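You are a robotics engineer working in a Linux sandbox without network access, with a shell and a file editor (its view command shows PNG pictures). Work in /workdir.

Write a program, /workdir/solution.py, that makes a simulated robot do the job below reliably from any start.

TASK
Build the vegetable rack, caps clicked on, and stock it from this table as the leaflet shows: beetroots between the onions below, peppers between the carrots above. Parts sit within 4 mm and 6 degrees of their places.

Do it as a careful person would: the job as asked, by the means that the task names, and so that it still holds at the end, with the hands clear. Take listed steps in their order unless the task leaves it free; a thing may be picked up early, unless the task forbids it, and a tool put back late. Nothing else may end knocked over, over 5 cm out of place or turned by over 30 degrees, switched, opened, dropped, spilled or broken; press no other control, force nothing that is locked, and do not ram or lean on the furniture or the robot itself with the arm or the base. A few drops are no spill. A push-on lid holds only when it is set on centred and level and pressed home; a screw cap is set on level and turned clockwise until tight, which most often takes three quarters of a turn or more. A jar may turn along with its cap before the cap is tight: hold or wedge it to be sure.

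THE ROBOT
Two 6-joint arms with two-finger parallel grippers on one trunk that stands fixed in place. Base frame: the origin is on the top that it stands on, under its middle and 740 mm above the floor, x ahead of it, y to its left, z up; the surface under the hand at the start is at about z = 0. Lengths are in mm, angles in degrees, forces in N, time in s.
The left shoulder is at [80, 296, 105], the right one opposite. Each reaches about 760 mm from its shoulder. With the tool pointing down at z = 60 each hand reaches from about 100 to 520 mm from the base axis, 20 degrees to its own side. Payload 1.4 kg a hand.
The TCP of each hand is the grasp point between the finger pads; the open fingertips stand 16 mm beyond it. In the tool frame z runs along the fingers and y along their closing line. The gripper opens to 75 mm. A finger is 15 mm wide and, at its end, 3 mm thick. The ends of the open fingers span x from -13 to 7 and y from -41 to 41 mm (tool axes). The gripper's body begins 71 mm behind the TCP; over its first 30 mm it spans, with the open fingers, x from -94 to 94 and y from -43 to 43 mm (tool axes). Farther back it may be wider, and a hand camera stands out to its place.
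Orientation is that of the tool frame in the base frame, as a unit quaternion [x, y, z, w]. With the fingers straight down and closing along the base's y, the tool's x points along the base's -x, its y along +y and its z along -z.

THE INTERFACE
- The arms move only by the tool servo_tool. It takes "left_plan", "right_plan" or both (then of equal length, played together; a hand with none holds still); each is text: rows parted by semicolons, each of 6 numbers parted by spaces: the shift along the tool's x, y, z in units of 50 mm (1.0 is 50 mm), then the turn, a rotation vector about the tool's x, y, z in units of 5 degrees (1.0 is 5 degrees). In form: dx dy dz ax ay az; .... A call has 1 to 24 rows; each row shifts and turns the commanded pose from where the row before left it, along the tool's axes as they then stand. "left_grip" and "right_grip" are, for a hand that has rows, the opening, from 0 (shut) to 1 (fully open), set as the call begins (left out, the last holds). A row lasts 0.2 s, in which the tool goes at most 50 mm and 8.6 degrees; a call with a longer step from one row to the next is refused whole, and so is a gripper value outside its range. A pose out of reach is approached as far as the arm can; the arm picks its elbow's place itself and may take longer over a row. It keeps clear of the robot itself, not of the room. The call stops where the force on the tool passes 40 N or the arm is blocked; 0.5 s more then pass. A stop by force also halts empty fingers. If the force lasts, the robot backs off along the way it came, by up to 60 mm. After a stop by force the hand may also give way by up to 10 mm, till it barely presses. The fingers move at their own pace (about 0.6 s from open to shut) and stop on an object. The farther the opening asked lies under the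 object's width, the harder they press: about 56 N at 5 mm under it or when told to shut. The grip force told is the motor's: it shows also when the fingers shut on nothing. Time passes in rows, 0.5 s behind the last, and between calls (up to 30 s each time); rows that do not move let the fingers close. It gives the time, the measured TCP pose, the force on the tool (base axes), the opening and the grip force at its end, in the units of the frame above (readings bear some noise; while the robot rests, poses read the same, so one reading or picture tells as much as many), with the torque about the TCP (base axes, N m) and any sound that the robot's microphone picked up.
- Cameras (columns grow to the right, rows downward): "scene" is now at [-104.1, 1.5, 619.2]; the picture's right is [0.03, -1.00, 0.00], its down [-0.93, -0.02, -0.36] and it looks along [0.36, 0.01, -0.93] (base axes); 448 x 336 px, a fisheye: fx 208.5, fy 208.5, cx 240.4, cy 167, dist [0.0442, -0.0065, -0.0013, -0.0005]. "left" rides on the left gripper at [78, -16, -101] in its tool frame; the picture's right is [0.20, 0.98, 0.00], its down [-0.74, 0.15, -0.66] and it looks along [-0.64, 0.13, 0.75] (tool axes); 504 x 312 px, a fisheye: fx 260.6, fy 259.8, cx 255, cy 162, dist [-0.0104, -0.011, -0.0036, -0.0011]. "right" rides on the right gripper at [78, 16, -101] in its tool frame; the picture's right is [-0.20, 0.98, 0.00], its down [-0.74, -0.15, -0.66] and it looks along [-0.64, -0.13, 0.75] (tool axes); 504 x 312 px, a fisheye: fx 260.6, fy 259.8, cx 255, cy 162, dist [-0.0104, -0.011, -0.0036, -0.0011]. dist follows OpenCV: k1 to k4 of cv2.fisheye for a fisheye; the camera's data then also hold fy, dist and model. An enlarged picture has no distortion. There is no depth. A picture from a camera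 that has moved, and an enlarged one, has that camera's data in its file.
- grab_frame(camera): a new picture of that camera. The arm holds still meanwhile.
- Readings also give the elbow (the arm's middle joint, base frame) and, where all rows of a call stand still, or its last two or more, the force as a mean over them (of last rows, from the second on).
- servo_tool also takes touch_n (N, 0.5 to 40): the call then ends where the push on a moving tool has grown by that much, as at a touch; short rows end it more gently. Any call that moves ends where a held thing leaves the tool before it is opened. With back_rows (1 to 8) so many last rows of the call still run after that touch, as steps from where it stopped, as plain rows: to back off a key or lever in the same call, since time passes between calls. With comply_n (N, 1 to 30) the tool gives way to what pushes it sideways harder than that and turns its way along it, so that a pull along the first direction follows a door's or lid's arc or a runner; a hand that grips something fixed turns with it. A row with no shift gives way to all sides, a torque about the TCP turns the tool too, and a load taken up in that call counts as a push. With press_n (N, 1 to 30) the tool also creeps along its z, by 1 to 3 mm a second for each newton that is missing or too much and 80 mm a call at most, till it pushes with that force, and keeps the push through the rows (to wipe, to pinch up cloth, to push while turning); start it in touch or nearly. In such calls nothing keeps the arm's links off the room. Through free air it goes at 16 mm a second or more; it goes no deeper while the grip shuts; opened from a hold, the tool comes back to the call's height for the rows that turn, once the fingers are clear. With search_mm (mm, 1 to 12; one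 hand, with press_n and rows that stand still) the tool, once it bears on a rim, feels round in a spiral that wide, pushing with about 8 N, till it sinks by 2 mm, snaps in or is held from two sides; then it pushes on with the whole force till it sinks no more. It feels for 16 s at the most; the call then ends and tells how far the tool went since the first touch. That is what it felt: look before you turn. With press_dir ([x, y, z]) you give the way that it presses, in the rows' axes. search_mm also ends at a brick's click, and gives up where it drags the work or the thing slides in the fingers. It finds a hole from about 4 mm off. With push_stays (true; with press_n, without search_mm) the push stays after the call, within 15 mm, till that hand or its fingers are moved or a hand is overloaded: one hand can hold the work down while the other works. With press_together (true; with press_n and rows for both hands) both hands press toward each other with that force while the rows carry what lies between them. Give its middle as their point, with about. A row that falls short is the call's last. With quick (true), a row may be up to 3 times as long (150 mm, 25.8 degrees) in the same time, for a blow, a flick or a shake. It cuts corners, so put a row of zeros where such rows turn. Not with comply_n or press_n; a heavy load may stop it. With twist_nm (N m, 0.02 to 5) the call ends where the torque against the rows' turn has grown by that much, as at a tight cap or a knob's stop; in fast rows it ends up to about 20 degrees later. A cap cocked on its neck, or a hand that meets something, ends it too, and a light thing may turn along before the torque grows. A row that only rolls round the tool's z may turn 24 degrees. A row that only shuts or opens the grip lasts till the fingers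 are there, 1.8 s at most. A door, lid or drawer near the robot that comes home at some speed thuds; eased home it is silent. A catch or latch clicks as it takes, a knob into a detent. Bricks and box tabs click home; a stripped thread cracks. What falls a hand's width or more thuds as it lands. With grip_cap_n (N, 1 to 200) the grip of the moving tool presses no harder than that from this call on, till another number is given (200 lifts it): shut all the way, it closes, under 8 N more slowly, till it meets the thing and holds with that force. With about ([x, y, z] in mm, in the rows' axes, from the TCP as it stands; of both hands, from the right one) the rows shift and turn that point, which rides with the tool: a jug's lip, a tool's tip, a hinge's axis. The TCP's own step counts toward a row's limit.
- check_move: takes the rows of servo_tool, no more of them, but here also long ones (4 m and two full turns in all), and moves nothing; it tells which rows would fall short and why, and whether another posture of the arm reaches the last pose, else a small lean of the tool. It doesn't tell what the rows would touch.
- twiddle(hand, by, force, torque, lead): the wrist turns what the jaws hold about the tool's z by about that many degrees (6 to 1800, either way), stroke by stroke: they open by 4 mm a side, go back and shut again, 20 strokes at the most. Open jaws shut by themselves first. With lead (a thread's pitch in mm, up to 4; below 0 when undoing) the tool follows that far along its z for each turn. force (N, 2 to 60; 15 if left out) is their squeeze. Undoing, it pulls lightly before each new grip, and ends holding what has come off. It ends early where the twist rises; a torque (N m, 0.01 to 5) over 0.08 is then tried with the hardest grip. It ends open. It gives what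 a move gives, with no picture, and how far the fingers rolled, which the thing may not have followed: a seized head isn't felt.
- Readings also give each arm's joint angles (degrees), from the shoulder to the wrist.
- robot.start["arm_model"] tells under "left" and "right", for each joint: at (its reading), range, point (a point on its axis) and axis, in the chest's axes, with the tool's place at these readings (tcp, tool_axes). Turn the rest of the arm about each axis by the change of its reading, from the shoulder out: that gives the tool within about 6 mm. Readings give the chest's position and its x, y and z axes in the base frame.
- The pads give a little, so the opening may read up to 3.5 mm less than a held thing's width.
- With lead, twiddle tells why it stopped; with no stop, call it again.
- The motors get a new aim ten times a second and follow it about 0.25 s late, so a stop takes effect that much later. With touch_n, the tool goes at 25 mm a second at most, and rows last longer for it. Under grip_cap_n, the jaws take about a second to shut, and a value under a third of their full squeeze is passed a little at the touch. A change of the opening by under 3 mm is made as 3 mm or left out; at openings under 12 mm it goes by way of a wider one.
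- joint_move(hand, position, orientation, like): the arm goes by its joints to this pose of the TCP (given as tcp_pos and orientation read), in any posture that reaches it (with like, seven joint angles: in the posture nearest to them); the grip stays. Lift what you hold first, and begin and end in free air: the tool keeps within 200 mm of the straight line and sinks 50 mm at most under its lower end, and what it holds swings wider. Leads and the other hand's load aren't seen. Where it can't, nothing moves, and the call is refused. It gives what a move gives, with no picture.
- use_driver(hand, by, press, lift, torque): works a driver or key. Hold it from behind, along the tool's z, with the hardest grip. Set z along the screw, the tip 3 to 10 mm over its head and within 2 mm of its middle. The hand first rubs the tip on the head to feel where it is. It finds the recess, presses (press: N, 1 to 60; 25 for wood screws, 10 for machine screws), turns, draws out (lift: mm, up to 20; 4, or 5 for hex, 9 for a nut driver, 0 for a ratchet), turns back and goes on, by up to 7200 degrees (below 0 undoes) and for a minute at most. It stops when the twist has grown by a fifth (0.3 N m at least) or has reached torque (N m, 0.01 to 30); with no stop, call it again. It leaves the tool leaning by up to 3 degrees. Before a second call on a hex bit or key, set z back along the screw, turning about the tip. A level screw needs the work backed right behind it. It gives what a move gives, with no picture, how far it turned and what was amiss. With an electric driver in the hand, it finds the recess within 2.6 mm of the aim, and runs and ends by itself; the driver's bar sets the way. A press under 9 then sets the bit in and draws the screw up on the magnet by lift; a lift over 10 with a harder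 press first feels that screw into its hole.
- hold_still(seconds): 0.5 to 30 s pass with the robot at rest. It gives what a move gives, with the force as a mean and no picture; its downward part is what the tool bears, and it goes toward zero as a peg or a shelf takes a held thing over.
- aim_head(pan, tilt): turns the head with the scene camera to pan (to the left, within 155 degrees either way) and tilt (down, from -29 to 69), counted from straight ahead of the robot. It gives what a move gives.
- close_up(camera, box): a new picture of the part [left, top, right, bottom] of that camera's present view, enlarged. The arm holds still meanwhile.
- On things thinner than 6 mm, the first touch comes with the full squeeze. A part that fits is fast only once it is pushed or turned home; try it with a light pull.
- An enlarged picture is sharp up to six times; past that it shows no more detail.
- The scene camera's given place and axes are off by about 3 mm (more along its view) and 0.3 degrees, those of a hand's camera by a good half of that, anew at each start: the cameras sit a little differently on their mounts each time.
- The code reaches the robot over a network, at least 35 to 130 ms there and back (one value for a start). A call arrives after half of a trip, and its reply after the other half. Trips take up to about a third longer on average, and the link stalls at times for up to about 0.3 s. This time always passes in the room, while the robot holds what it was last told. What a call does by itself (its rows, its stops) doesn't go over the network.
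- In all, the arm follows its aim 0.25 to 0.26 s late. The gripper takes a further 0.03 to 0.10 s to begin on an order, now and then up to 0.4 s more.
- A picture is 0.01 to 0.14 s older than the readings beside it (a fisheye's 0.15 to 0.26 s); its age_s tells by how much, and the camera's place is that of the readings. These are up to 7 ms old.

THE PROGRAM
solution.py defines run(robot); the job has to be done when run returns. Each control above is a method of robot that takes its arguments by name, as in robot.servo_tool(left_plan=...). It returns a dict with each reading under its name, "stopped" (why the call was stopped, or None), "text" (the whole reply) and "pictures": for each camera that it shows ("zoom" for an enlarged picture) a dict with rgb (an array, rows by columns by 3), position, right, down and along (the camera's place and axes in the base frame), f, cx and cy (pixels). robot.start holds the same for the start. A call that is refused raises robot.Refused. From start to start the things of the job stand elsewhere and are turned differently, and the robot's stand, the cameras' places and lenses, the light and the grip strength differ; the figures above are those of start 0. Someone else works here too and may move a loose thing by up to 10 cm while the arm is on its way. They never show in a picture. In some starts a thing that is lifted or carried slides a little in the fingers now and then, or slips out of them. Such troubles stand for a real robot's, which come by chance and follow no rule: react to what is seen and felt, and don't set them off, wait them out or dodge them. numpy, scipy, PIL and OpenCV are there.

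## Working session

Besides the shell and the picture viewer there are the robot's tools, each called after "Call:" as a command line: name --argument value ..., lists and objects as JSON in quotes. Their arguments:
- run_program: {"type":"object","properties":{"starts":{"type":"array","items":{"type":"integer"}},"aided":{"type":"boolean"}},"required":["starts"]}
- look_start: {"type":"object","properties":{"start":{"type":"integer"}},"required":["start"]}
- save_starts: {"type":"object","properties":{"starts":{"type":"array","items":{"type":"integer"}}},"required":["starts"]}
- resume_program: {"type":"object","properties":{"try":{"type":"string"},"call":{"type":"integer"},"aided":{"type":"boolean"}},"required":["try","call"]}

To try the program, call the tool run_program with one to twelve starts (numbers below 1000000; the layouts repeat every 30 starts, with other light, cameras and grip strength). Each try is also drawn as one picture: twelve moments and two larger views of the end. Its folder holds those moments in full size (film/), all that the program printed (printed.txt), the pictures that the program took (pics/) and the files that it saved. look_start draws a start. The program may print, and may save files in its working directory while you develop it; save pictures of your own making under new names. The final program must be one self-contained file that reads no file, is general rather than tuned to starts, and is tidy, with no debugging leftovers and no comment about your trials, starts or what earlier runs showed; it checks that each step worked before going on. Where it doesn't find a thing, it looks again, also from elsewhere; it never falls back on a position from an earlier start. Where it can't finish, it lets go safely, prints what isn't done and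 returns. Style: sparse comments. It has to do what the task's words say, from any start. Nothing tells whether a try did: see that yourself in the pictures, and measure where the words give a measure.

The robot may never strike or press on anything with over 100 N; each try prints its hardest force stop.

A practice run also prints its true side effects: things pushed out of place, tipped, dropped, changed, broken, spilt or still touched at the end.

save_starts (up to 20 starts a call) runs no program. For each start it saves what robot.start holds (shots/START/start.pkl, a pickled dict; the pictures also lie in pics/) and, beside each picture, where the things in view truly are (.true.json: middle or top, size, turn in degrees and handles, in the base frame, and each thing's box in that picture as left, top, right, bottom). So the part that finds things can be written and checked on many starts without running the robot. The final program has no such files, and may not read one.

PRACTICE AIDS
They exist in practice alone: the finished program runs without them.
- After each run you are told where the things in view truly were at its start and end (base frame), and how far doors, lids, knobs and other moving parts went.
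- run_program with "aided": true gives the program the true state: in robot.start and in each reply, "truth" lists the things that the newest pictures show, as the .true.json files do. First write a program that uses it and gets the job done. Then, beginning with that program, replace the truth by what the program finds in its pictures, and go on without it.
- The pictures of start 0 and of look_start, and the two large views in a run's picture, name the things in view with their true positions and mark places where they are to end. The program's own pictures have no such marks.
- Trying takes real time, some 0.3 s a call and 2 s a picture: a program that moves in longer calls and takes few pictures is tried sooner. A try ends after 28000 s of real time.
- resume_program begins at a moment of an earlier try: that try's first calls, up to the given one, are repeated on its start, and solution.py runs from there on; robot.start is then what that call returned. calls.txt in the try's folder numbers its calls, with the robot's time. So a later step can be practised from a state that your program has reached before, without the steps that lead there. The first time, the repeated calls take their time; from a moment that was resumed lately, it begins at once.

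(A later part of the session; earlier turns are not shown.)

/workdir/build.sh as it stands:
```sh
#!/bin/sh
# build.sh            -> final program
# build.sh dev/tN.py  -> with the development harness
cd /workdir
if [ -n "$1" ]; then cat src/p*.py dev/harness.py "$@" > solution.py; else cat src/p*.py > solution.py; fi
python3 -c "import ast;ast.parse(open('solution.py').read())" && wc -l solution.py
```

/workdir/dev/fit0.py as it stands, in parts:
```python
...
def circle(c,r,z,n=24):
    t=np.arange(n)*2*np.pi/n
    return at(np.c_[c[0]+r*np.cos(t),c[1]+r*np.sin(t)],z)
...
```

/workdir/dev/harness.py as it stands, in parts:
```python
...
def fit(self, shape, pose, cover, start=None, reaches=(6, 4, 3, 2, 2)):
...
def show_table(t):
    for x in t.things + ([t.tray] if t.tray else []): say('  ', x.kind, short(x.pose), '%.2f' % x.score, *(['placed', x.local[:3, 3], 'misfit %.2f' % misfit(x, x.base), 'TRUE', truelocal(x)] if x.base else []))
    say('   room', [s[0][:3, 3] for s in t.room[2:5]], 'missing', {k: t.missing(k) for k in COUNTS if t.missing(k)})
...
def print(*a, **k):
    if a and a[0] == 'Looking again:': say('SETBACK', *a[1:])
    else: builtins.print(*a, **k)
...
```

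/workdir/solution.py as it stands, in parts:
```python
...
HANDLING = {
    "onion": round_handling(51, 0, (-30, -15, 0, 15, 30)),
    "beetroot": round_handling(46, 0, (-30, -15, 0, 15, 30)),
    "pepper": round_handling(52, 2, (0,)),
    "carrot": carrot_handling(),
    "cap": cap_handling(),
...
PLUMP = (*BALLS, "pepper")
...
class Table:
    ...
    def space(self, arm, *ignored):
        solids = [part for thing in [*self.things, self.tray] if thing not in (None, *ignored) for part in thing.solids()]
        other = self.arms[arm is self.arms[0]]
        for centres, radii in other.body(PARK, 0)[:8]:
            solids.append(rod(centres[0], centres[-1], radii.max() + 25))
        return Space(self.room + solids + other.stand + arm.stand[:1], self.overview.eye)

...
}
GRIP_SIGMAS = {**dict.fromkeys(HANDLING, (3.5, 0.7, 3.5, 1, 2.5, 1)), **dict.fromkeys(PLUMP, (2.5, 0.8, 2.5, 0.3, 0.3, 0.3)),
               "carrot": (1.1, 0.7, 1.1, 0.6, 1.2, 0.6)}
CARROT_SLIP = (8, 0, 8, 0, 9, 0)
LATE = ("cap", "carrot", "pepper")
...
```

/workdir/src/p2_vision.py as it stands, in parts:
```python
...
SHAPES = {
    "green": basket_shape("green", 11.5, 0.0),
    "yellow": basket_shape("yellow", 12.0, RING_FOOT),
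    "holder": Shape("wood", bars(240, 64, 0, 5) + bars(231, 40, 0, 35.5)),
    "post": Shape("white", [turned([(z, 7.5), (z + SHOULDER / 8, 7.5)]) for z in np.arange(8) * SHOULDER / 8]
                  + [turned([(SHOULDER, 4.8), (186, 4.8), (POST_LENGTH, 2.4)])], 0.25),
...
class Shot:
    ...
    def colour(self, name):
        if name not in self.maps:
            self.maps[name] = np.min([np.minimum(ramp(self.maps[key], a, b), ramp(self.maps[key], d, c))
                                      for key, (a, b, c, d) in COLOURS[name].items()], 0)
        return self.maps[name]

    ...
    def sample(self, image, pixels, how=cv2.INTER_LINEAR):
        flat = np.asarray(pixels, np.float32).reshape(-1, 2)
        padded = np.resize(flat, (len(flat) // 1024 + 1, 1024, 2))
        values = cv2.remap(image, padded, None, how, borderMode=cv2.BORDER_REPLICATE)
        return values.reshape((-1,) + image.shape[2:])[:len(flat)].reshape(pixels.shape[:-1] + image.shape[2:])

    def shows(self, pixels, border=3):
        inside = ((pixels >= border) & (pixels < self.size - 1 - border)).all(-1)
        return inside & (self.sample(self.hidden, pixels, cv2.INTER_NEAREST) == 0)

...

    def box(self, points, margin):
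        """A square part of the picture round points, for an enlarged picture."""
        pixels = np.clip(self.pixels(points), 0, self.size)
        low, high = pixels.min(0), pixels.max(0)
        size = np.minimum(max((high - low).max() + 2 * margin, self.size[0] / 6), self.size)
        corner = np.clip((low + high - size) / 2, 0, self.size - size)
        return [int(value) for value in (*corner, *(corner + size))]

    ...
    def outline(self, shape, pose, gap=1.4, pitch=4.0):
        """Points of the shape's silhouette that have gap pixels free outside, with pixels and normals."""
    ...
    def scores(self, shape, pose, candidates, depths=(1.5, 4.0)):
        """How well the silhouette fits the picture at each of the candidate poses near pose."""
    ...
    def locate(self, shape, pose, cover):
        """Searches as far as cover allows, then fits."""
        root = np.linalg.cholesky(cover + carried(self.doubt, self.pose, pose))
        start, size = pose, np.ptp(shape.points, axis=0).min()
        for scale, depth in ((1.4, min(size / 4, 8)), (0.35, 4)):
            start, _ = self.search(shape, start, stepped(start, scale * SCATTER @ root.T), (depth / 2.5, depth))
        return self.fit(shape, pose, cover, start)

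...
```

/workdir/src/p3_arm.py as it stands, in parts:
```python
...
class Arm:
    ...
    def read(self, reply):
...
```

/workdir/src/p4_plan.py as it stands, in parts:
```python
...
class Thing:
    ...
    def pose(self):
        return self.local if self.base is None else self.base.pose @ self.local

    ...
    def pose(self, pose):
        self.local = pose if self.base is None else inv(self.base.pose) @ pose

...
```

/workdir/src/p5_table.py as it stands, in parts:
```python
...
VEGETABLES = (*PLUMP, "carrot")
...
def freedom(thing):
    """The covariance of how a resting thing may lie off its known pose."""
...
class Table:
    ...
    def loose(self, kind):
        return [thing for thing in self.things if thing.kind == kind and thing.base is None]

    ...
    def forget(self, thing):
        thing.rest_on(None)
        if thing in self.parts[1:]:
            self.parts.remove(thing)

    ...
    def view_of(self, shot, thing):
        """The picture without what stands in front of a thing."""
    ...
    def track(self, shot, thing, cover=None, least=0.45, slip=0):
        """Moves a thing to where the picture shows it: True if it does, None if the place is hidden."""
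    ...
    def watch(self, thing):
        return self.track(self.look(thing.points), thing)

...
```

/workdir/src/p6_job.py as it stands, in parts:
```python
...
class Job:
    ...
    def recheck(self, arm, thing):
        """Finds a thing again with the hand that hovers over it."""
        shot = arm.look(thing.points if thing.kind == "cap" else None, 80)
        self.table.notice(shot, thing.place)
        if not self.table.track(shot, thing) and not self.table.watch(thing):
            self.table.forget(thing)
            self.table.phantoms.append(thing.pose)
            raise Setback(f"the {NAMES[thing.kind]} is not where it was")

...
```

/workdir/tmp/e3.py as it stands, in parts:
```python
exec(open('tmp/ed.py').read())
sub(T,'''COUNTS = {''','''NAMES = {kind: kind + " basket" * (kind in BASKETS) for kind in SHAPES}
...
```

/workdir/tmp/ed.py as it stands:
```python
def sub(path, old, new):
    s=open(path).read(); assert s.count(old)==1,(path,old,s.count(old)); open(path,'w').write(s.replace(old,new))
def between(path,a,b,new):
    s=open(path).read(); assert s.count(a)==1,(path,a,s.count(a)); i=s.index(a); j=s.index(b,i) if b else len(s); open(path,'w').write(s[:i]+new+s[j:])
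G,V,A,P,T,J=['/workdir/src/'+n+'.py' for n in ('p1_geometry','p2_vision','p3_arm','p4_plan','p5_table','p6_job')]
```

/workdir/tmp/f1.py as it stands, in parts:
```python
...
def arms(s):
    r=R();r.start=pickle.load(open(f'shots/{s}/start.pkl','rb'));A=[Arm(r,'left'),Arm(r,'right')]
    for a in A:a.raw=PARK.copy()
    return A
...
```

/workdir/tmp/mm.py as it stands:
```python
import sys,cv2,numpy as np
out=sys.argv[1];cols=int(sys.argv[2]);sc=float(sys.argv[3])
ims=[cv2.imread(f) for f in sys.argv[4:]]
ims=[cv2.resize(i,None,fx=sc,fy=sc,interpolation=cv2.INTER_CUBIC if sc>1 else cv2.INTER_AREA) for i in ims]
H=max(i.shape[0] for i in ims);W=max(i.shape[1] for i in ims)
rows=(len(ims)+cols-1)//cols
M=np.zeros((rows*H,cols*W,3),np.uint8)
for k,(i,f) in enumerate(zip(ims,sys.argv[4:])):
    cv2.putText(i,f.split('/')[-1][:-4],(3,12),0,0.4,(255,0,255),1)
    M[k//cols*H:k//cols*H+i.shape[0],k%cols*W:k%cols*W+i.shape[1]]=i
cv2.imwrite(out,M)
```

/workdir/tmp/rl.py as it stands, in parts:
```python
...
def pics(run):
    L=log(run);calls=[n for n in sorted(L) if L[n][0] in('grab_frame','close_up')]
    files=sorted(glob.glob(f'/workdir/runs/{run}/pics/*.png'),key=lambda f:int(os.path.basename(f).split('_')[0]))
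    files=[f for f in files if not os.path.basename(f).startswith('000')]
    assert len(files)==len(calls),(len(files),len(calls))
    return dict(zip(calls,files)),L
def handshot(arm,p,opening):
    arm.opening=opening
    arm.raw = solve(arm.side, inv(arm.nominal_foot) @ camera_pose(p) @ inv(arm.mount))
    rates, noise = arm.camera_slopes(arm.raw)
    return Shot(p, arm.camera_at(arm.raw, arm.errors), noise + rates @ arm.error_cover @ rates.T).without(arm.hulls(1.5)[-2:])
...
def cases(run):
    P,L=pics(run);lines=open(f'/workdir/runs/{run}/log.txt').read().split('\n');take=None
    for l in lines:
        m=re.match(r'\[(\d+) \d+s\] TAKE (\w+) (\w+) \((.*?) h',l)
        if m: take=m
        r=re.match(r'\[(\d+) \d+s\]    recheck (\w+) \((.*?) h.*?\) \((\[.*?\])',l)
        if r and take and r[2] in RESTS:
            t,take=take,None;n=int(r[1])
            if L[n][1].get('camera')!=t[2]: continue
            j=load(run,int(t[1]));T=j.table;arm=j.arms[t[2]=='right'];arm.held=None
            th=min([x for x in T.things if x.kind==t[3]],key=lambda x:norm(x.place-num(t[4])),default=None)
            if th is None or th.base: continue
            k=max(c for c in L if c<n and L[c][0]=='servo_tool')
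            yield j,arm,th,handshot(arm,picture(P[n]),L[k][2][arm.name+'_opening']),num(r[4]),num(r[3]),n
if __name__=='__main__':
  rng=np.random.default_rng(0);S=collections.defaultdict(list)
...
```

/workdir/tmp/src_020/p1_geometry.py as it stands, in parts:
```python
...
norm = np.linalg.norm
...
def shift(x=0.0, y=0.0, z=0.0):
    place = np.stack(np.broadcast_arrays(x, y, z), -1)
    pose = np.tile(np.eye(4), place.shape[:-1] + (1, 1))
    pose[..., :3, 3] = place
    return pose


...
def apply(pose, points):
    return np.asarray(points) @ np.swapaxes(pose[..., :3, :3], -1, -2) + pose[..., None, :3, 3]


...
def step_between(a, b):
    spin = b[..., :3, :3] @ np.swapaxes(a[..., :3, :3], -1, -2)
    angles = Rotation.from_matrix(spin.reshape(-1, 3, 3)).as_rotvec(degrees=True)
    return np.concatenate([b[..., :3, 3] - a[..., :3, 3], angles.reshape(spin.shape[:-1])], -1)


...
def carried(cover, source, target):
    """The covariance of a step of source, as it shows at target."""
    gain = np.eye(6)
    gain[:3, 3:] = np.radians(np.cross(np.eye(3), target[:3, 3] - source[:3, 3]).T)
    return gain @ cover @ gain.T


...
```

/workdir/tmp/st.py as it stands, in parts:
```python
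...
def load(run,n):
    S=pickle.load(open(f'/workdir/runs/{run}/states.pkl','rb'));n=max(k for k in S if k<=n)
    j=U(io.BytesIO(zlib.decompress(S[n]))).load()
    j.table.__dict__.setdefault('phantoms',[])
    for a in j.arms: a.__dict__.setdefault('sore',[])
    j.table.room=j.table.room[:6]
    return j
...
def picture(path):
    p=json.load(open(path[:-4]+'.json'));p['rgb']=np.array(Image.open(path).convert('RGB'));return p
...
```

```bash
cd /workdir; sed -n '/^\[823 1295s\] TAKE/,/^\[827 1306s\] SETBACK/p' runs/031_start158/log.txt | cut -c1-220; ls runs/031_start158/f82*; python3 tmp/mm.py tmp/o.png 2 1 runs/031_start158/f826_carrot.jpg runs/031_start158/f827_carrot.jpg
```

```text
[823 1295s] TAKE left carrot (458.9 30.6 14.0 h-179.5 t90.0) -> (207.8 -280.0 144.2 h179.3 t89.9) slot cost 2.1 12.8 pitch 45 45 [ 45  24 108  16 121  39] [73 33 64 38 85 -3]
[823 1295s]    route left 1 0.1s gaps [103.4  37.3]
[826 1306s]    fit carrot cam504 m0.28 (455.4 35.8 14.0 h16.1 t90.0) moved [-3.5  5.2 -0.   0.  -0.   4.7] sd [3.  1.9 0.4 0.3 0.3 0.5]
[826 1306s]    fit carrot cam504 m0.33 (441.5 33.8 13.3 h-0.0 t90.8) moved [-17.4   3.2  -0.7  -0.   -0.8   3.9] sd [4.6 2.  1.1 0.9 0.5 0.4]
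[827 1306s]    fit carrot cam448 m0.00 (458.9 30.6 14.0 h-179.5 t90.0) moved [0. 0. 0. 0. 0. 0.] sd [5.  5.  0.4 0.3 0.3 4. ]
[827 1306s]    fit carrot cam448 m0.00 (458.9 30.6 14.0 h-179.5 t90.0) moved [0. 0. 0. 0. 0. 0.] sd [19.2 15.   1.2  0.9  0.9 12. ]
[827 1306s] SETBACK the carrot is not where it was
runs/031_start158/f826_carrot.jpg
runs/031_start158/f827_carrot.jpg
```

View /workdir/tmp/o.png

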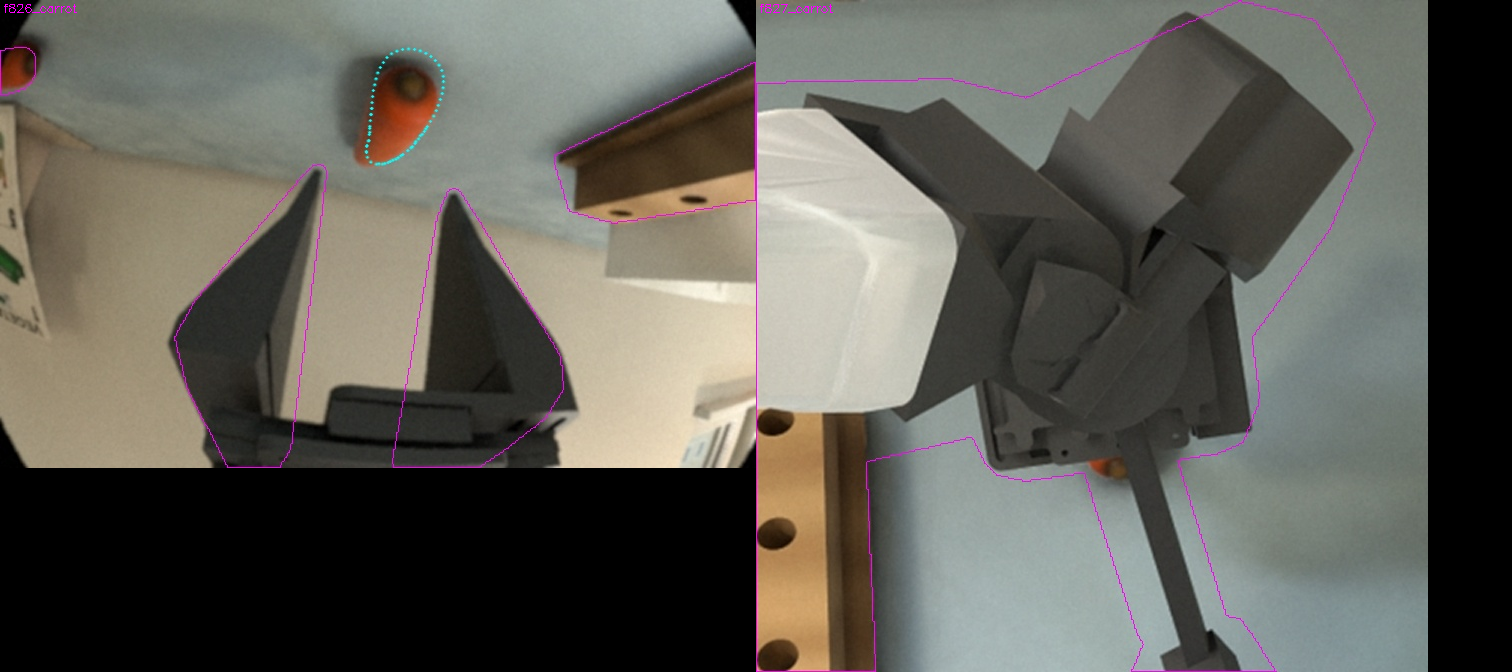

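```bash
cd /workdir; cat > tmp/t2.py <<'EOF'
RUNS=[]
exec(open('tmp/rl.py').read().split("if __name__")[0])
run='031_start158';P,L=pics(run);j=load(run,823);T=j.table;arm=j.arms[0]
th=min(T.loose('carrot'),key=lambda t:norm(t.place-(459,31,14)))
k=max(c for c in L if c<826 and L[c][0]=='servo_tool')
shot=handshot(arm,picture(P[826]),L[k][2]['left_opening']);v=T.view_of(shot,th);sh=SHAPES['carrot']
print(np.sqrt(np.diag(carried(shot.doubt,shot.pose,th.pose))))
ims=[]
def draw(pose,txt):
    im=cv2.resize(v.rgb[:,:,::-1].astype(np.uint8),None,fx=4,fy=4,interpolation=cv2.INTER_CUBIC)
    for u in v.outline(sh,pose)[1]: cv2.circle(im,tuple(np.round(((u+.5)*4-.5)*16).astype(int)),24,(255,255,0),-1,cv2.LINE_AA,4)
    im=im[60:560,850:1300].copy();cv2.putText(im,txt,(5,20),0,0.6,(0,0,255),2);ims.append(im)
draw(th.pose,'known %.2f'%v.scores(sh,th.pose,th.pose[None])[0])
r=v.fit(sh,th.pose,freedom(th));draw(r[0],'fit %.2f'%r[2]);print(step_between(th.pose,r[0]))
r=v.locate(sh,th.pose,freedom(th));draw(r[0],'loc %.2f'%r[2]);print(step_between(th.pose,r[0]))
c=cv2.resize((v.colour('orange')*255).astype(np.uint8),None,fx=4,fy=4)[60:560,850:1300];ims.append(np.dstack([c]*3))
cv2.imwrite('tmp/o.png',np.hstack(ims))
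EOF
python3 tmp/t2.py; grep -n "carrot" runs/031_start158/log.txt | grep -E "TAKE|PLACED|^\S+ \S+ +carrot" | cut -c1-200 | head -20
```

```text
[1.6 2.  1.5 0.2 0.2 0.2]
[-2.3 -0.4 -0.   0.   0.  -1.5]
[-3.5  5.2 -0.   0.  -0.   4.7]
23:[18 19s]    carrot (479.5 -250.8 14.0 h-92.4 t90.0) 0.89
28:[18 19s]    carrot (408.3 -261.4 14.0 h89.4 t90.0) 0.81
130:[101 168s]    carrot (479.8 -250.4 14.0 h-92.1 t90.0) 0.94
133:[101 168s]    carrot (408.1 -262.8 14.0 h89.1 t90.0) 0.93
206:[154 273s]    carrot (479.8 -250.3 14.0 h-92.1 t90.0) 0.94
209:[154 273s]    carrot (408.1 -262.8 14.0 h89.1 t90.0) 0.93
328:[245 430s]    carrot (479.8 -250.3 14.0 h-92.2 t90.0) 0.95
332:[245 430s]    carrot (408.0 -262.8 14.0 h89.0 t90.0) 0.92
429:[313 531s]    carrot (479.5 -253.5 14.0 h-92.3 t90.0) 0.89
431:[313 531s]    carrot (407.8 -261.9 14.0 h89.2 t90.0) 0.87
495:[352 580s]    carrot (479.4 -253.4 14.0 h-92.3 t90.0) 0.89
497:[352 580s]    carrot (407.7 -262.1 14.0 h89.1 t90.0) 0.87
551:[394 636s]    carrot (479.8 -250.4 14.0 h-92.2 t90.0) 0.94
554:[394 636s]    carrot (408.0 -262.6 14.0 h89.2 t90.0) 0.93
565:[394 636s] TAKE right carrot (479.8 -250.4 14.0 h-92.2 t90.0) -> (460.0 30.0 14.0 h180.0 t90.0) SPOT cost 0.5 13.7 pitch 75 75 [  1  35  81  65  75 -90] [43 49 56 63 99 39]
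590:[420 696s] PLACED carrot (461.6 31.5 14.0 h175.3 t89.9) local LOOSE misfit -1.00 TRUE ([459.0, 31.0, 14.0], array([-2.6, -0.5, -0. ]), 0.0, 9)
617:[437 705s]    carrot (458.8 30.7 14.0 h-179.5 t90.0) 0.91
622:[437 705s]    carrot (407.5 -264.4 14.0 h89.1 t90.0) 0.85
801:[598 948s]    carrot (459.0 30.6 14.0 h-179.4 t90.0) 0.91
805:[598 948s]    carrot (408.7 -262.4 14.0 h90.3 t90.0) 0.87
```

View /workdir/tmp/o.png

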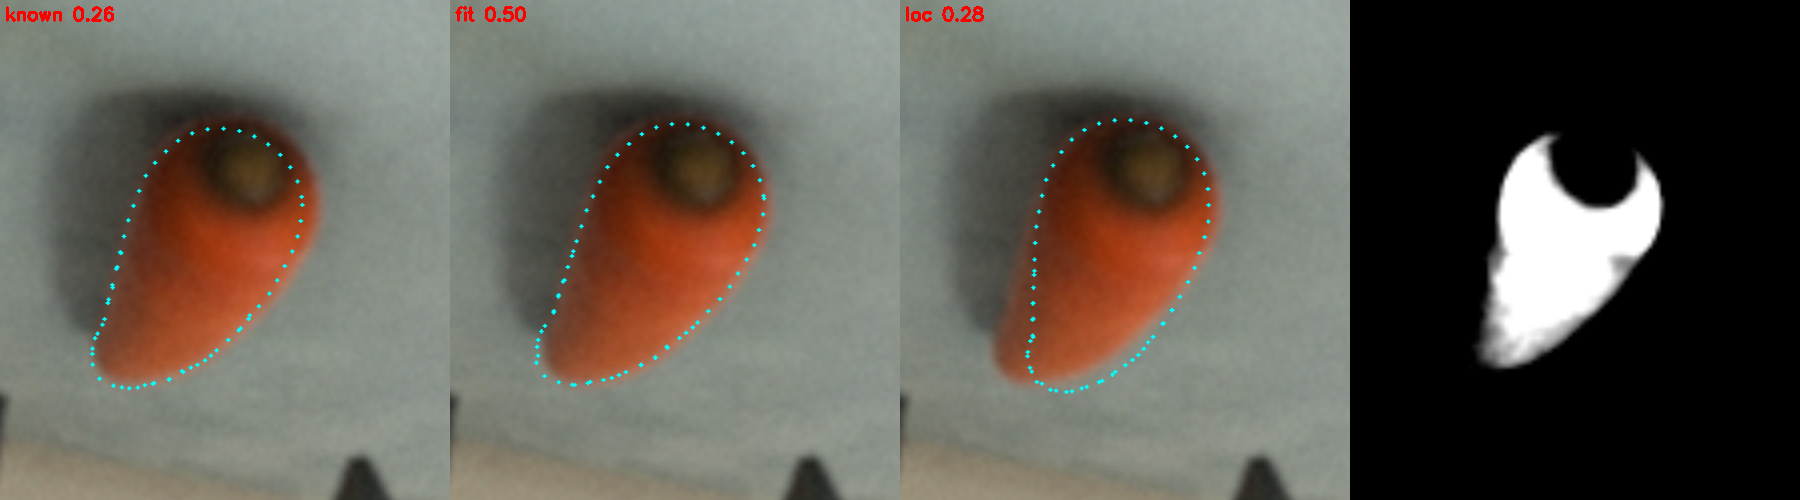

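```bash
cd /workdir; grep -E "TAKE|PLACED|MEND|NUDGE|SETB|SLIP|HUNT" runs/031_start163/log.txt | cut -c1-190 | awk -F'[[ ]' '$2>300 && $2<640'; sed -n '/^\[38[0-9] /,/^\[390 686s\] SETB/p' runs/031_start163/log.txt | cut -c1-200 | tail -22
```

```text
[315 572s] MEND onion [ 1.5 -2.6 -0. ] misfit 0.84 0 TRUE (array([ 1.4, -0.8,  0. ]), 162.0, 16)
[315 572s] TAKE right onion (252.7 -358.0 29.5 h-0.0 t0.0) -> (250.2 -359.6 29.5 h41.0 t0.0) slot cost 3.8 6.6 pitch 65 65 [-13 -29 149  37  83 -54] [-14 -30 149  38  83 -56]
[337 609s] PLACED onion (251.2 -360.3 29.5 h-0.0 t0.0) local [-0.8 -0.9 -0.1] misfit 0.40 TRUE (array([-0.6,  0.3,  0. ]), 163.0, 16)
[352 616s] TAKE right beetroot (340.6 -498.4 27.0 h0.0 t0.0) -> (181.0 -287.7 27.5 h-29.0 t0.1) slot cost 0.0 1.4 pitch 90 90 [-28  19 104  57  91 -97] [ -3 -19 142  58  90  26]
[362 646s] SLIP beetroot (279.5 -394.4 178.1 h13.6 t21.1)
[366 653s] SETBACK simulated slip
[384 669s] MEND onion [ 0.6  4.7 -0.1] misfit 1.28 1 TRUE (array([1.5, 6.2, 0. ]), 162.0, 18)
[384 669s] TAKE right onion (245.5 -359.0 29.5 h0.0 t0.0) -> (250.2 -359.6 29.6 h41.0 t0.1) slot cost 2.0 5.3 pitch 72 72 [ -5 -23 145  41  94 -47] [ -6 -22 145  41  93 -48]
[390 686s] SETBACK the hand is held up
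[407 696s] MEND onion [ 1.2  2.3 -0.1] misfit 0.75 0 TRUE (array([1.6, 3.3, 0. ]), 149.0, 16)
[407 696s] MEND beetroot [-86.  -17.8  -0.1] misfit 21.96 0 TRUE (array([-83.9, -15.5,  -1. ]), 71.0, 53)
[407 696s] MEND onion [ 1.2  2.3 -0.1] misfit 0.75 1 TRUE (array([1.6, 3.3, 0. ]), 149.0, 16)
[407 696s] MEND beetroot [-86.  -17.8  -0.1] misfit 21.96 1 TRUE (array([-83.9, -15.5,  -1. ]), 71.0, 53)
[407 696s] MEND onion [ 1.2  2.3 -0.1] misfit 0.75 2 TRUE (array([1.6, 3.3, 0. ]), 149.0, 16)
[407 696s] MEND onion [13.6 21.2 -0.2] misfit 6.39 2 TRUE (array([15.8, 23. ,  0. ]), 170.0, 37)
[407 696s] MEND beetroot [-86.  -17.8  -0.1] misfit 21.96 2 TRUE (array([-83.9, -15.5,  -1. ]), 71.0, 53)
[407 696s] MEND onion [ 1.2  2.3 -0.1] misfit 0.75 3 TRUE (array([1.6, 3.3, 0. ]), 149.0, 16)
[407 696s] MEND onion [13.6 21.2 -0.2] misfit 6.39 3 TRUE (array([15.8, 23. ,  0. ]), 170.0, 37)
[407 696s] MEND beetroot [-86.  -17.8  -0.1] misfit 21.96 3 TRUE (array([-83.9, -15.5,  -1. ]), 71.0, 53)
[407 696s] MEND onion [13.6 21.2 -0.2] misfit 6.39 4 TRUE (array([15.8, 23. ,  0. ]), 170.0, 37)
[407 696s] MEND beetroot [-86.  -17.8  -0.1] misfit 21.96 4 TRUE (array([-83.9, -15.5,  -1. ]), 71.0, 53)
[407 696s] MEND onion [13.6 21.2 -0.2] misfit 6.39 5 TRUE (array([15.8, 23. ,  0. ]), 170.0, 37)
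[407 696s] MEND beetroot [-86.  -17.8  -0.1] misfit 21.96 5 TRUE (array([-83.9, -15.5,  -1. ]), 71.0, 53)
[407 696s] MEND onion [13.6 21.2 -0.2] misfit 6.39 6 TRUE (array([15.8, 23. ,  0. ]), 170.0, 37)
[407 696s] MEND beetroot [-86.  -17.8  -0.1] misfit 21.96 6 TRUE (array([-83.9, -15.5,  -1. ]), 71.0, 53)
[407 696s] TAKE right beetroot (141.2 -590.1 27.0 h0.0 t0.0) -> (181.2 -288.0 27.6 h-29.0 t0.1) slot cost 0.0 1.4 pitch 90 90 [-65  10 116  55  91 -94] [ -3 -19 142  58  90  26]
[429 751s] PLACED beetroot (180.3 -287.7 27.7 h0.0 t0.0) local [ 0.3  0.8 -0. ] misfit 0.22 TRUE (array([0.6, 1. , 0. ]), -108.0, 0)
[446 760s] TAKE right cap (449.7 -429.3 0.0 h0.0 t0.0) -> (160.0 150.0 0.0 h0.0 t0.0) SPOT cost 2.3 9.6 pitch 75 75 [-18  31  89  45  91   2] [ 76  45  65  66 104  76]
[468 812s] PLACED cap (161.0 152.7 -0.1 h-0.0 t0.1) local LOOSE misfit -1.00 TRUE None
[487 824s] TAKE right cap (457.7 -363.1 0.0 h0.0 t0.0) -> (340.0 -510.0 4.0 h-20.0 t0.0) SPOT cost 2.3 12.1 pitch 75 75 [-9 30 92 44 91  1] [-36  18 107  41  87 -16]
[506 864s] PLACED cap (341.0 -509.3 3.9 h-0.0 t0.0) local LOOSE misfit -1.00 TRUE None
[525 872s] TAKE right carrot (483.7 -243.5 14.0 h-95.2 t90.0) -> (340.0 -210.0 14.0 h90.0 t90.0) SPOT cost 0.1 18.7 pitch 90 90 [-1 38 78 65 90 92] [ 28  17 109  55  90 -64]
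[545 930s] PLACED carrot (340.1 -210.9 14.0 h-66.1 t90.0) local LOOSE misfit -1.00 TRUE ([340.0, -212.0, 14.0], array([-0.1, -1.1,  0. ]), -90.0, 9)
[562 940s] TAKE right carrot (409.8 -252.3 14.0 h85.2 t90.0) -> (400.0 -330.0 14.0 h90.0 t90.0) SPOT cost 0.1 8.1 pitch 90 90 [ 17  28  94  59  90 -71] [  5  22 103  56  90 -87]
[583 992s] PLACED carrot (400.4 -332.3 14.0 h-27.0 t90.0) local LOOSE misfit -1.00 TRUE ([400.0, -333.0, 14.0], array([-0.4, -0.7,  0. ]), -91.0, 9)
[600 1001s] TAKE right post (276.4 155.2 5.9 h-175.9 t0.1) -> (167.3 -414.7 13.1 h-69.0 t0.1) slot cost 0.3 0.7 pitch 55 55 [63 31 68 47 89  0] [-30 -44 130  65 112  33]
[384 669s]    post (456.0 167.8 5.8 h-176.0 t0.0) 0.91
[384 669s]    carrot (483.7 -243.5 14.0 h-95.2 t90.0) 0.90
[384 669s]    carrot (409.9 -252.2 14.0 h85.3 t90.0) 0.89
[384 669s]    pepper (240.9 -502.3 42.0 h0.0 t0.0) 0.89
[384 669s]    cap (447.7 -429.3 0.0 h0.0 t0.0) 0.86
[384 669s]    cap (431.6 -122.4 0.0 h0.0 t0.0) 0.86
[384 669s]    cap (457.7 -363.1 0.0 h0.0 t0.0) 0.86
[384 669s]    beetroot (141.2 -590.1 27.0 h0.0 t0.0) 0.83
[384 669s]    pepper (143.2 -673.8 42.0 h0.0 t0.0) 0.79
[384 669s]    beetroot (299.3 -399.3 23.0 h0.0 t0.0) 0.73
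[384 669s]    cap (422.9 -38.9 0.0 h0.0 t0.0) 0.72
[384 669s]    tray (244.0 -588.0 0.0 h1.5 t0.0) 1.00
[384 669s]    room [array([830.,   0.,   0.]), array([   0. , -853.8,    0. ]), array([ 627.3, -515. ,  119.9])] missing {}
[384 669s] SNAP 384
[384 669s] MEND onion [ 0.6  4.7 -0.1] misfit 1.28 1 TRUE (array([1.5, 6.2, 0. ]), 162.0, 18)
[384 669s] TAKE right onion (245.5 -359.0 29.5 h0.0 t0.0) -> (250.2 -359.6 29.6 h41.0 t0.1) slot cost 2.0 5.3 pitch 72 72 [ -5 -23 145  41  94 -47] [ -6 -22 145  41  93 -48]
[384 669s]    route right 1 0.0s gaps [111.   27.8]
[387 680s]    fit onion cam504 m0.85 (244.8 -360.1 29.5 h0.0 t0.0) moved [-0.7 -1.1 -0.  -0.   0.  -0. ] sd [1.6 1.1 0.4 0.3 0.3 0. ]
[387 680s]    recheck onion (244.8 -360.1 29.5 h0.0 t0.0) ([244.0, -360.0, 29.0], array([-0.8,  0.1, -0.5]), 162.0, 18)
[388 683s]    slide z57 err [-9.1  4.  -2.2  1.2  2.2  0.1] F [-2.2  3.1  3.7] open 61.8
[389 684s]    slide z35 err [-15.5   5.   15.1   1.3   2.8  -0.2] F [-9.6  7.6 24.3] open 61.8
[390 686s] SETBACK the hand is held up
```

```bash
cd /workdir; cat > tmp/e4.py <<'EOF'
exec(open('tmp/ed.py').read())
sub(V,'''    def box(self, points, margin):''','''    def filled(self, shape, pose):
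        """The share of a shape's core that shows its colour."""
        pixels = self.pixels(apply(pose, 0.7 * shape.points))
        return (self.sample(self.colour(shape.colour), pixels) * self.shows(pixels)).mean()

    def box(self, points, margin):''')
sub(J,'''        if not self.table.track(shot, thing) and not self.table.watch(thing):
            self.table.forget(thing)
''','''        found = self.table.track(shot, thing) or self.table.watch(thing)
        if found is None and thing.kind in VEGETABLES:
            found = self.table.view_of(shot, thing).filled(SHAPES[thing.kind], thing.pose) > 0.6
        if not found:
            self.table.forget(thing)
''')
EOF
python3 tmp/e4.py
cat > tmp/t3.py <<'EOF'
exec(open('tmp/rl.py').read().split("if __name__")[0])
run='031_start158';P,L=pics(run);j=load(run,823);T=j.table;arm=j.arms[0]
th=min(T.loose('carrot'),key=lambda t:norm(t.place-(459,31,14)))
k=max(c for c in L if c<826 and L[c][0]=='servo_tool')
shot=handshot(arm,picture(P[826]),L[k][2]['left_opening']);v=T.view_of(shot,th);sh=SHAPES['carrot']
for d in ((0,0),(0,4),(0,-4),(0,8),(0,-8),(0,14),(20,0),(-20,0),(40,0),(-40,0)): print(d,round(v.filled(sh,shift(*d)@th.pose),2))
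S=collections.defaultdict(list)
for run in ['031_start151','031_start156','031_start160','031_start166']:
  for j,arm,th,shot,true,was,n in cases(run):
    if th.kind in VEGETABLES: S[th.kind].append(round(float(j.table.view_of(shot,th).filled(SHAPES[th.kind],th.pose)),2))
print(dict(S))
EOF
python3 tmp/t3.py; grep -E "TAKE|PLACED|MEND|NUDGE|SETB|SLIP|HUNT|TEXT" runs/031_start165/log.txt | cut -c1-190 | awk -F'[[ ]' '$2>470 && $2<600'; grep -B12 "STOPPED" runs/031_start165/log.txt | cut -c1-200;  grep -B8 "SETBACK the yellow" runs/031_start164/log.txt | cut -c1-200
```

```text
(0, 0) 0.6
(0, 4) 0.68
(0, -4) 0.46
(0, 8) 0.64
(0, -8) 0.32
(0, 14) 0.48
(20, 0) 0.41
(-20, 0) 0.69
(40, 0) 0.26
(-40, 0) 0.7
{'onion': [1.0, 0.98, 0.99, 0.98, 0.99, 0.99, 0.99, 0.98, 0.96, 0.99, 0.98, 0.99, 0.98, 0.98, 0.99, 1.0], 'beetroot': [0.93, 0.96, 0.98, 0.99, 0.98, 1.0, 1.0, 0.97, 1.0], 'carrot': [1.0, 1.0, 0.75, 0.99, 0.98, 0.97, 0.86, 1.0, 0.84, 0.83, 1.0, 0.86, 0.98, 1.0], 'pepper': [0.93, 0.98, 0.99, 0.95, 0.99, 1.0, 1.0, 0.94, 0.99]}
[476 785s] PLACED post (287.1 -446.5 12.5 h72.3 t0.1) local [0. 0. 0.] misfit 0.00 TRUE (array([0.6, 0.7, 0. ]), 163.0, 0)
[476 785s] TAKE left post (508.0 146.4 6.1 h177.8 t0.0) -> (268.9 -175.1 12.4 h-87.7 t0.1) slot cost 0.3 0.7 pitch 50 50 [19 17 90 33 88 -2] [ 63  31  68  44  74 -19]
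[504 834s] PLACED post (268.9 -175.1 12.4 h72.3 t0.1) local [0. 0. 0.] misfit 0.00 TRUE (array([0.1, 0.6, 0. ]), -158.0, 0)
[523 841s] TAKE right yellow (323.2 -8.8 0.0 h-179.2 t0.0) -> (278.0 -310.7 127.2 h72.3 t0.1) slot cost 1.7 3.3 pitch 64 64 [ 35  42  64  64  66 -53] [-43 -23 110  72  75 -21]
[531 863s] SETBACK stopped in row 8 (right hand): the held thing left the tool; the commanded pose is now the measured one
[554 875s] TAKE right yellow (319.3 -5.2 0.0 h179.2 t0.0) -> (278.0 -310.7 127.2 h72.3 t0.1) slot cost 2.6 4.0 pitch 55 55 [ 32  34  78  51  58 -51] [-47 -31 118  65  70 -22]
[586 936s] PLACED yellow (278.3 -310.6 127.2 h72.2 t0.0) local [ 0.1 -0.3 -0. ] misfit 0.09 TRUE (array([0. , 0. , 0.3]), -108.0, 0)
[595 944s] TAKE right cap (401.6 -124.4 0.0 h0.0 t0.0) -> (287.1 -446.2 191.2 h-27.8 t0.3) slot cost 3.1 4.1 pitch 60 60 [ 32  11 119  25 105  29] [-36 -18 101  68  86  -7]
[523 841s]    carrot (482.3 -256.9 14.0 h-89.5 t90.0) 0.70
[523 841s]    tray (272.0 -612.0 0.0 h177.0 t0.0) 1.00
[523 841s]    room [array([835.,   0.,   0.]), array([   0. , -863.8,    0. ]), array([ 637.3, -515. ,  119.9])] missing {}
[523 841s] SNAP 523
[523 841s] TAKE right yellow (323.2 -8.8 0.0 h-179.2 t0.0) -> (278.0 -310.7 127.2 h72.3 t0.1) slot cost 1.7 3.3 pitch 64 64 [ 35  42  64  64  66 -53] [-43 -23 110  72  75 -21]
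[523 841s]    route right 2 0.0s gaps [110.6 102.3  31.4]
[526 855s]    fit yellow cam504 m0.91 (323.4 -8.5 0.0 h-179.1 t0.0) moved [ 0.2  0.3 -0.   0.  -0.   0. ] sd [1.2 1.1 0.1 0.  0.  0.2]
[526 855s]    recheck yellow (323.4 -8.5 0.0 h-179.1 t0.0) ([321.0, -9.0, 31.0], array([-2.4, -0.5, -0. ]), 1.0, 0)
[527 857s]    slide z71 err [-1.3 -0.4 -2.3 -0.3  0.3 -0. ] F [-4.5 -4.2 -1.2] open 34.4
[528 859s]    slide z50 err [-0.3 -0.4  0.6 -0.   0.2 -0.1] F [ 0.6 -0.5  1.7] open 34.4
[528 859s]    settle err [-0.3 -0.4  0.6 -0.   0.2 -0.1] F [ 0.6 -0.5  1.7]
[530 861s]    fingers 0 -> 3.0 55.6
[531 863s] STOPPED stopped in row 8 (right hand): the held thing left the tool; the commanded pose is now the measured one
[24 32s]    learn left 1 miss [-6.  -2.4 -2.2 -3.   0.5  1.4] tcp moved [-5.5 -6.2  1.1] left [ 0.2  0.1  0.1 -0.   0.   0. ]
[24 32s]    route left 1 0.0s gaps [64.1 39.3]
[26 37s]    fit green cam448 m0.80 (252.8 -252.6 0.0 h93.8 t0.0) moved [-0.1  0.1  0.  -0.   0.   0. ] sd [0.4 0.4 0.1 0.  0.  0.1]
[27 37s]    fit green cam504 m0.69 (251.6 -254.6 1.0 h93.6 t0.5) moved [-1.1 -2.   1.  -0.4  0.3 -0.3] sd [0.4 0.2 0.5 0.2 0.2 0.1]
[27 37s]    fit green cam504 m0.68 (251.6 -254.8 0.9 h93.5 t0.9) moved [-0.1 -0.1 -0.1 -0.3  0.3 -0.1] sd [0.5 0.3 0.6 0.2 0.3 0.1]
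[27 37s]    learn left 2 miss [-2.  -1.3 -1.1  0.6 -0.6  0.3] tcp moved [-0.5  0.5 -1.2] left [-1.3 -0.9 -0.2  0.3 -0.3  0.1]
[27 37s]    route left 1 0.0s gaps [41.7 61.2]
[29 40s]    fit yellow cam448 m0.06 (232.2 10.1 0.0 h176.2 t0.0) moved [-17.8 -12.2  -0.    0.   -0.    1.2] sd [0.5 0.4 0.1 0.  0.  0.1]
[30 40s] SETBACK the yellow basket is not where it was
```

```bash
cd /workdir; sed -i 's/thing.pose) > 0.6$/thing.pose) > 0.4/' src/p6_job.py; grep -n "filled" src/*.py; ./build.sh; python3 - <<'EOF'
import re,collections,ast
s=open('solution.py').read()
names=collections.Counter(re.findall(r'[A-Za-z_][A-Za-z_0-9]*',s))
tree=ast.parse(s)
for n in ast.walk(tree):
    if isinstance(n,(ast.FunctionDef,ast.ClassDef)) and names[n.name]<2: print('unused',n.name)
    if isinstance(n,ast.Name) and isinstance(n.ctx,ast.Store) and names[n.id]<2: print('unused',n.id,n.lineno)
    if isinstance(n,ast.Attribute) and isinstance(n.ctx,ast.Store) and names[n.attr]<2: print('unused attr',n.attr,n.lineno)
for f in ast.walk(tree):
    if isinstance(f,ast.FunctionDef):
        st={n.id for n in ast.walk(f) if isinstance(n,ast.Name) and isinstance(n.ctx,ast.Store)}|{a.arg for a in f.args.args}
        ld={n.id for n in ast.walk(f) if isinstance(n,ast.Name) and isinstance(n.ctx,ast.Load)}
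        u=st-ld-{'_','self'}
        if u: print('local unused',f.name,u)
for i,l in enumerate(s.split('\n'),1):
    if len(l)>120: print(i,len(l),l[:60])
print([l.strip() for l in s.split('\n') if '#' in l])
EOF
```

```text
src/p2_vision.py:211:    def filled(self, shape, pose):
src/p5_table.py:83:        filled = [thing.base for thing in self.parts]
src/p5_table.py:84:        return [slot for slot in self.slots if slot not in filled and kind in (None, slot.kind)]
src/p6_job.py:289:            found = self.table.view_of(shot, thing).filled(SHAPES[thing.kind], thing.pose) > 0.4
2222 solution.py
1339 122         solids = [part for thing in [*self.things, self.tray
1657 125 GRIP_SIGMAS = {**dict.fromkeys(HANDLING, (3.5, 0.7, 3.5, 1, 
['# ---------------------------------------------------------------- geometry', '# ------------------------------------------------------------------ shapes', "# A carrot's sections: place along it, the middle's offsets downward and sideways, radius.", '# ------------------------------------------------------------------ vision', '# Limits (from 0 to 1, from 1 to 0) on magenta = log(rb / gg) and warmth = log(r / b) / 2.', 'FAINT = ("white", "ruddy")  # Edges of these colours are told by contrast.', '# All edges may seem a little too far out, more so at one end: three more unknowns.', '# How each loose thing may rest: its pose over the surface, and the height at which it looks widest.', '# -------------------------------------------------------------------- arms', "# An arm's errors: joint offsets, a step of its foot, a step of its camera, sag per N m in three joints.", "# The robot as groups of balls (x, y, z, radius). A finger's y counts from its pad.", '# The fingertips are read nearly right as they start, so the errors must offset each other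 there.', '# The model', '# Moving', '# ---------------------------------------------------------------- planning', '# Points of the fitted parts that the head should see as they go home.', '# ------------------------------------------------------------------- table', '# The leaflet, step by step: what goes where in which basket.', 'LIMITS = (0.55, 0.58, 0.64, 0.7, 0.78, 0.85, 1.0, np.inf)  # The misfit that is let pass after so many corrections.', 'off += 0.4 * (thing.kind == "onion")  # An onion leans, so its outline tells its middle less well.', '# Pictures', '# The survey', '# --------------------------------------------------------------------- job', '# Parts that are fitted: how far above its seat each engages, and the depths that it is lowered by.', 'SHORTFALLS = (0, 12, 20, 28, 38)  # A carrot may be laid this far short of its place and pushed the rest.', 'EASY, FAIR = 9.0, 11.0  # Costs of transfers.', '# Getting about', '# Looking with the hands', '# Choosing', '# Taking', '# Placing', '# A part that is well engaged would pull the rack along if it were lifted.', '# A finger that has no room beside the thing shoves it a little as it goes in.', '# The whole job']
```

```bash
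cd /workdir; cat > tmp/e5.py <<'EOF'
exec(open('tmp/ed.py').read())
sub(T,'''        solids = [part for thing in [*self.things, self.tray] if thing not in (None, *ignored) for part in thing.solids()]
''','''        things = [thing for thing in (*self.things, self.tray) if thing not in (None, *ignored)]
        solids = [part for thing in things for part in thing.solids()]
''')
sub(J,'''GRIP_SIGMAS = {**dict.fromkeys(HANDLING, (3.5, 0.7, 3.5, 1, 2.5, 1)), **dict.fromkeys(PLUMP, (2.5, 0.8, 2.5, 0.3, 0.3, 0.3)),
               "carrot": (1.1, 0.7, 1.1, 0.6, 1.2, 0.6)}
''','''# How far a thing may sit off its planned place in the fingers, along and about the tool's axes.
GRIP_SIGMAS = {
    **dict.fromkeys(HANDLING, (3.5, 0.7, 3.5, 1, 2.5, 1)),
    **dict.fromkeys(PLUMP, (2.5, 0.8, 2.5, 0.3, 0.3, 0.3)),
    "carrot": (1.1, 0.7, 1.1, 0.6, 1.2, 0.6),
}
''')
sub(V,'def filled(self','def coloured_share(self')
sub(J,'.filled(SHAPES','.coloured_share(SHAPES')
EOF
python3 tmp/e5.py; ./build.sh; awk 'length>120' solution.py; rm -rf src_bak_2150; cp -r src src_bak_2150; md5sum solution.py
```

```text
2227 solution.py
6bcfea44f182bd049bfb063d5540c0f6  solution.py
```

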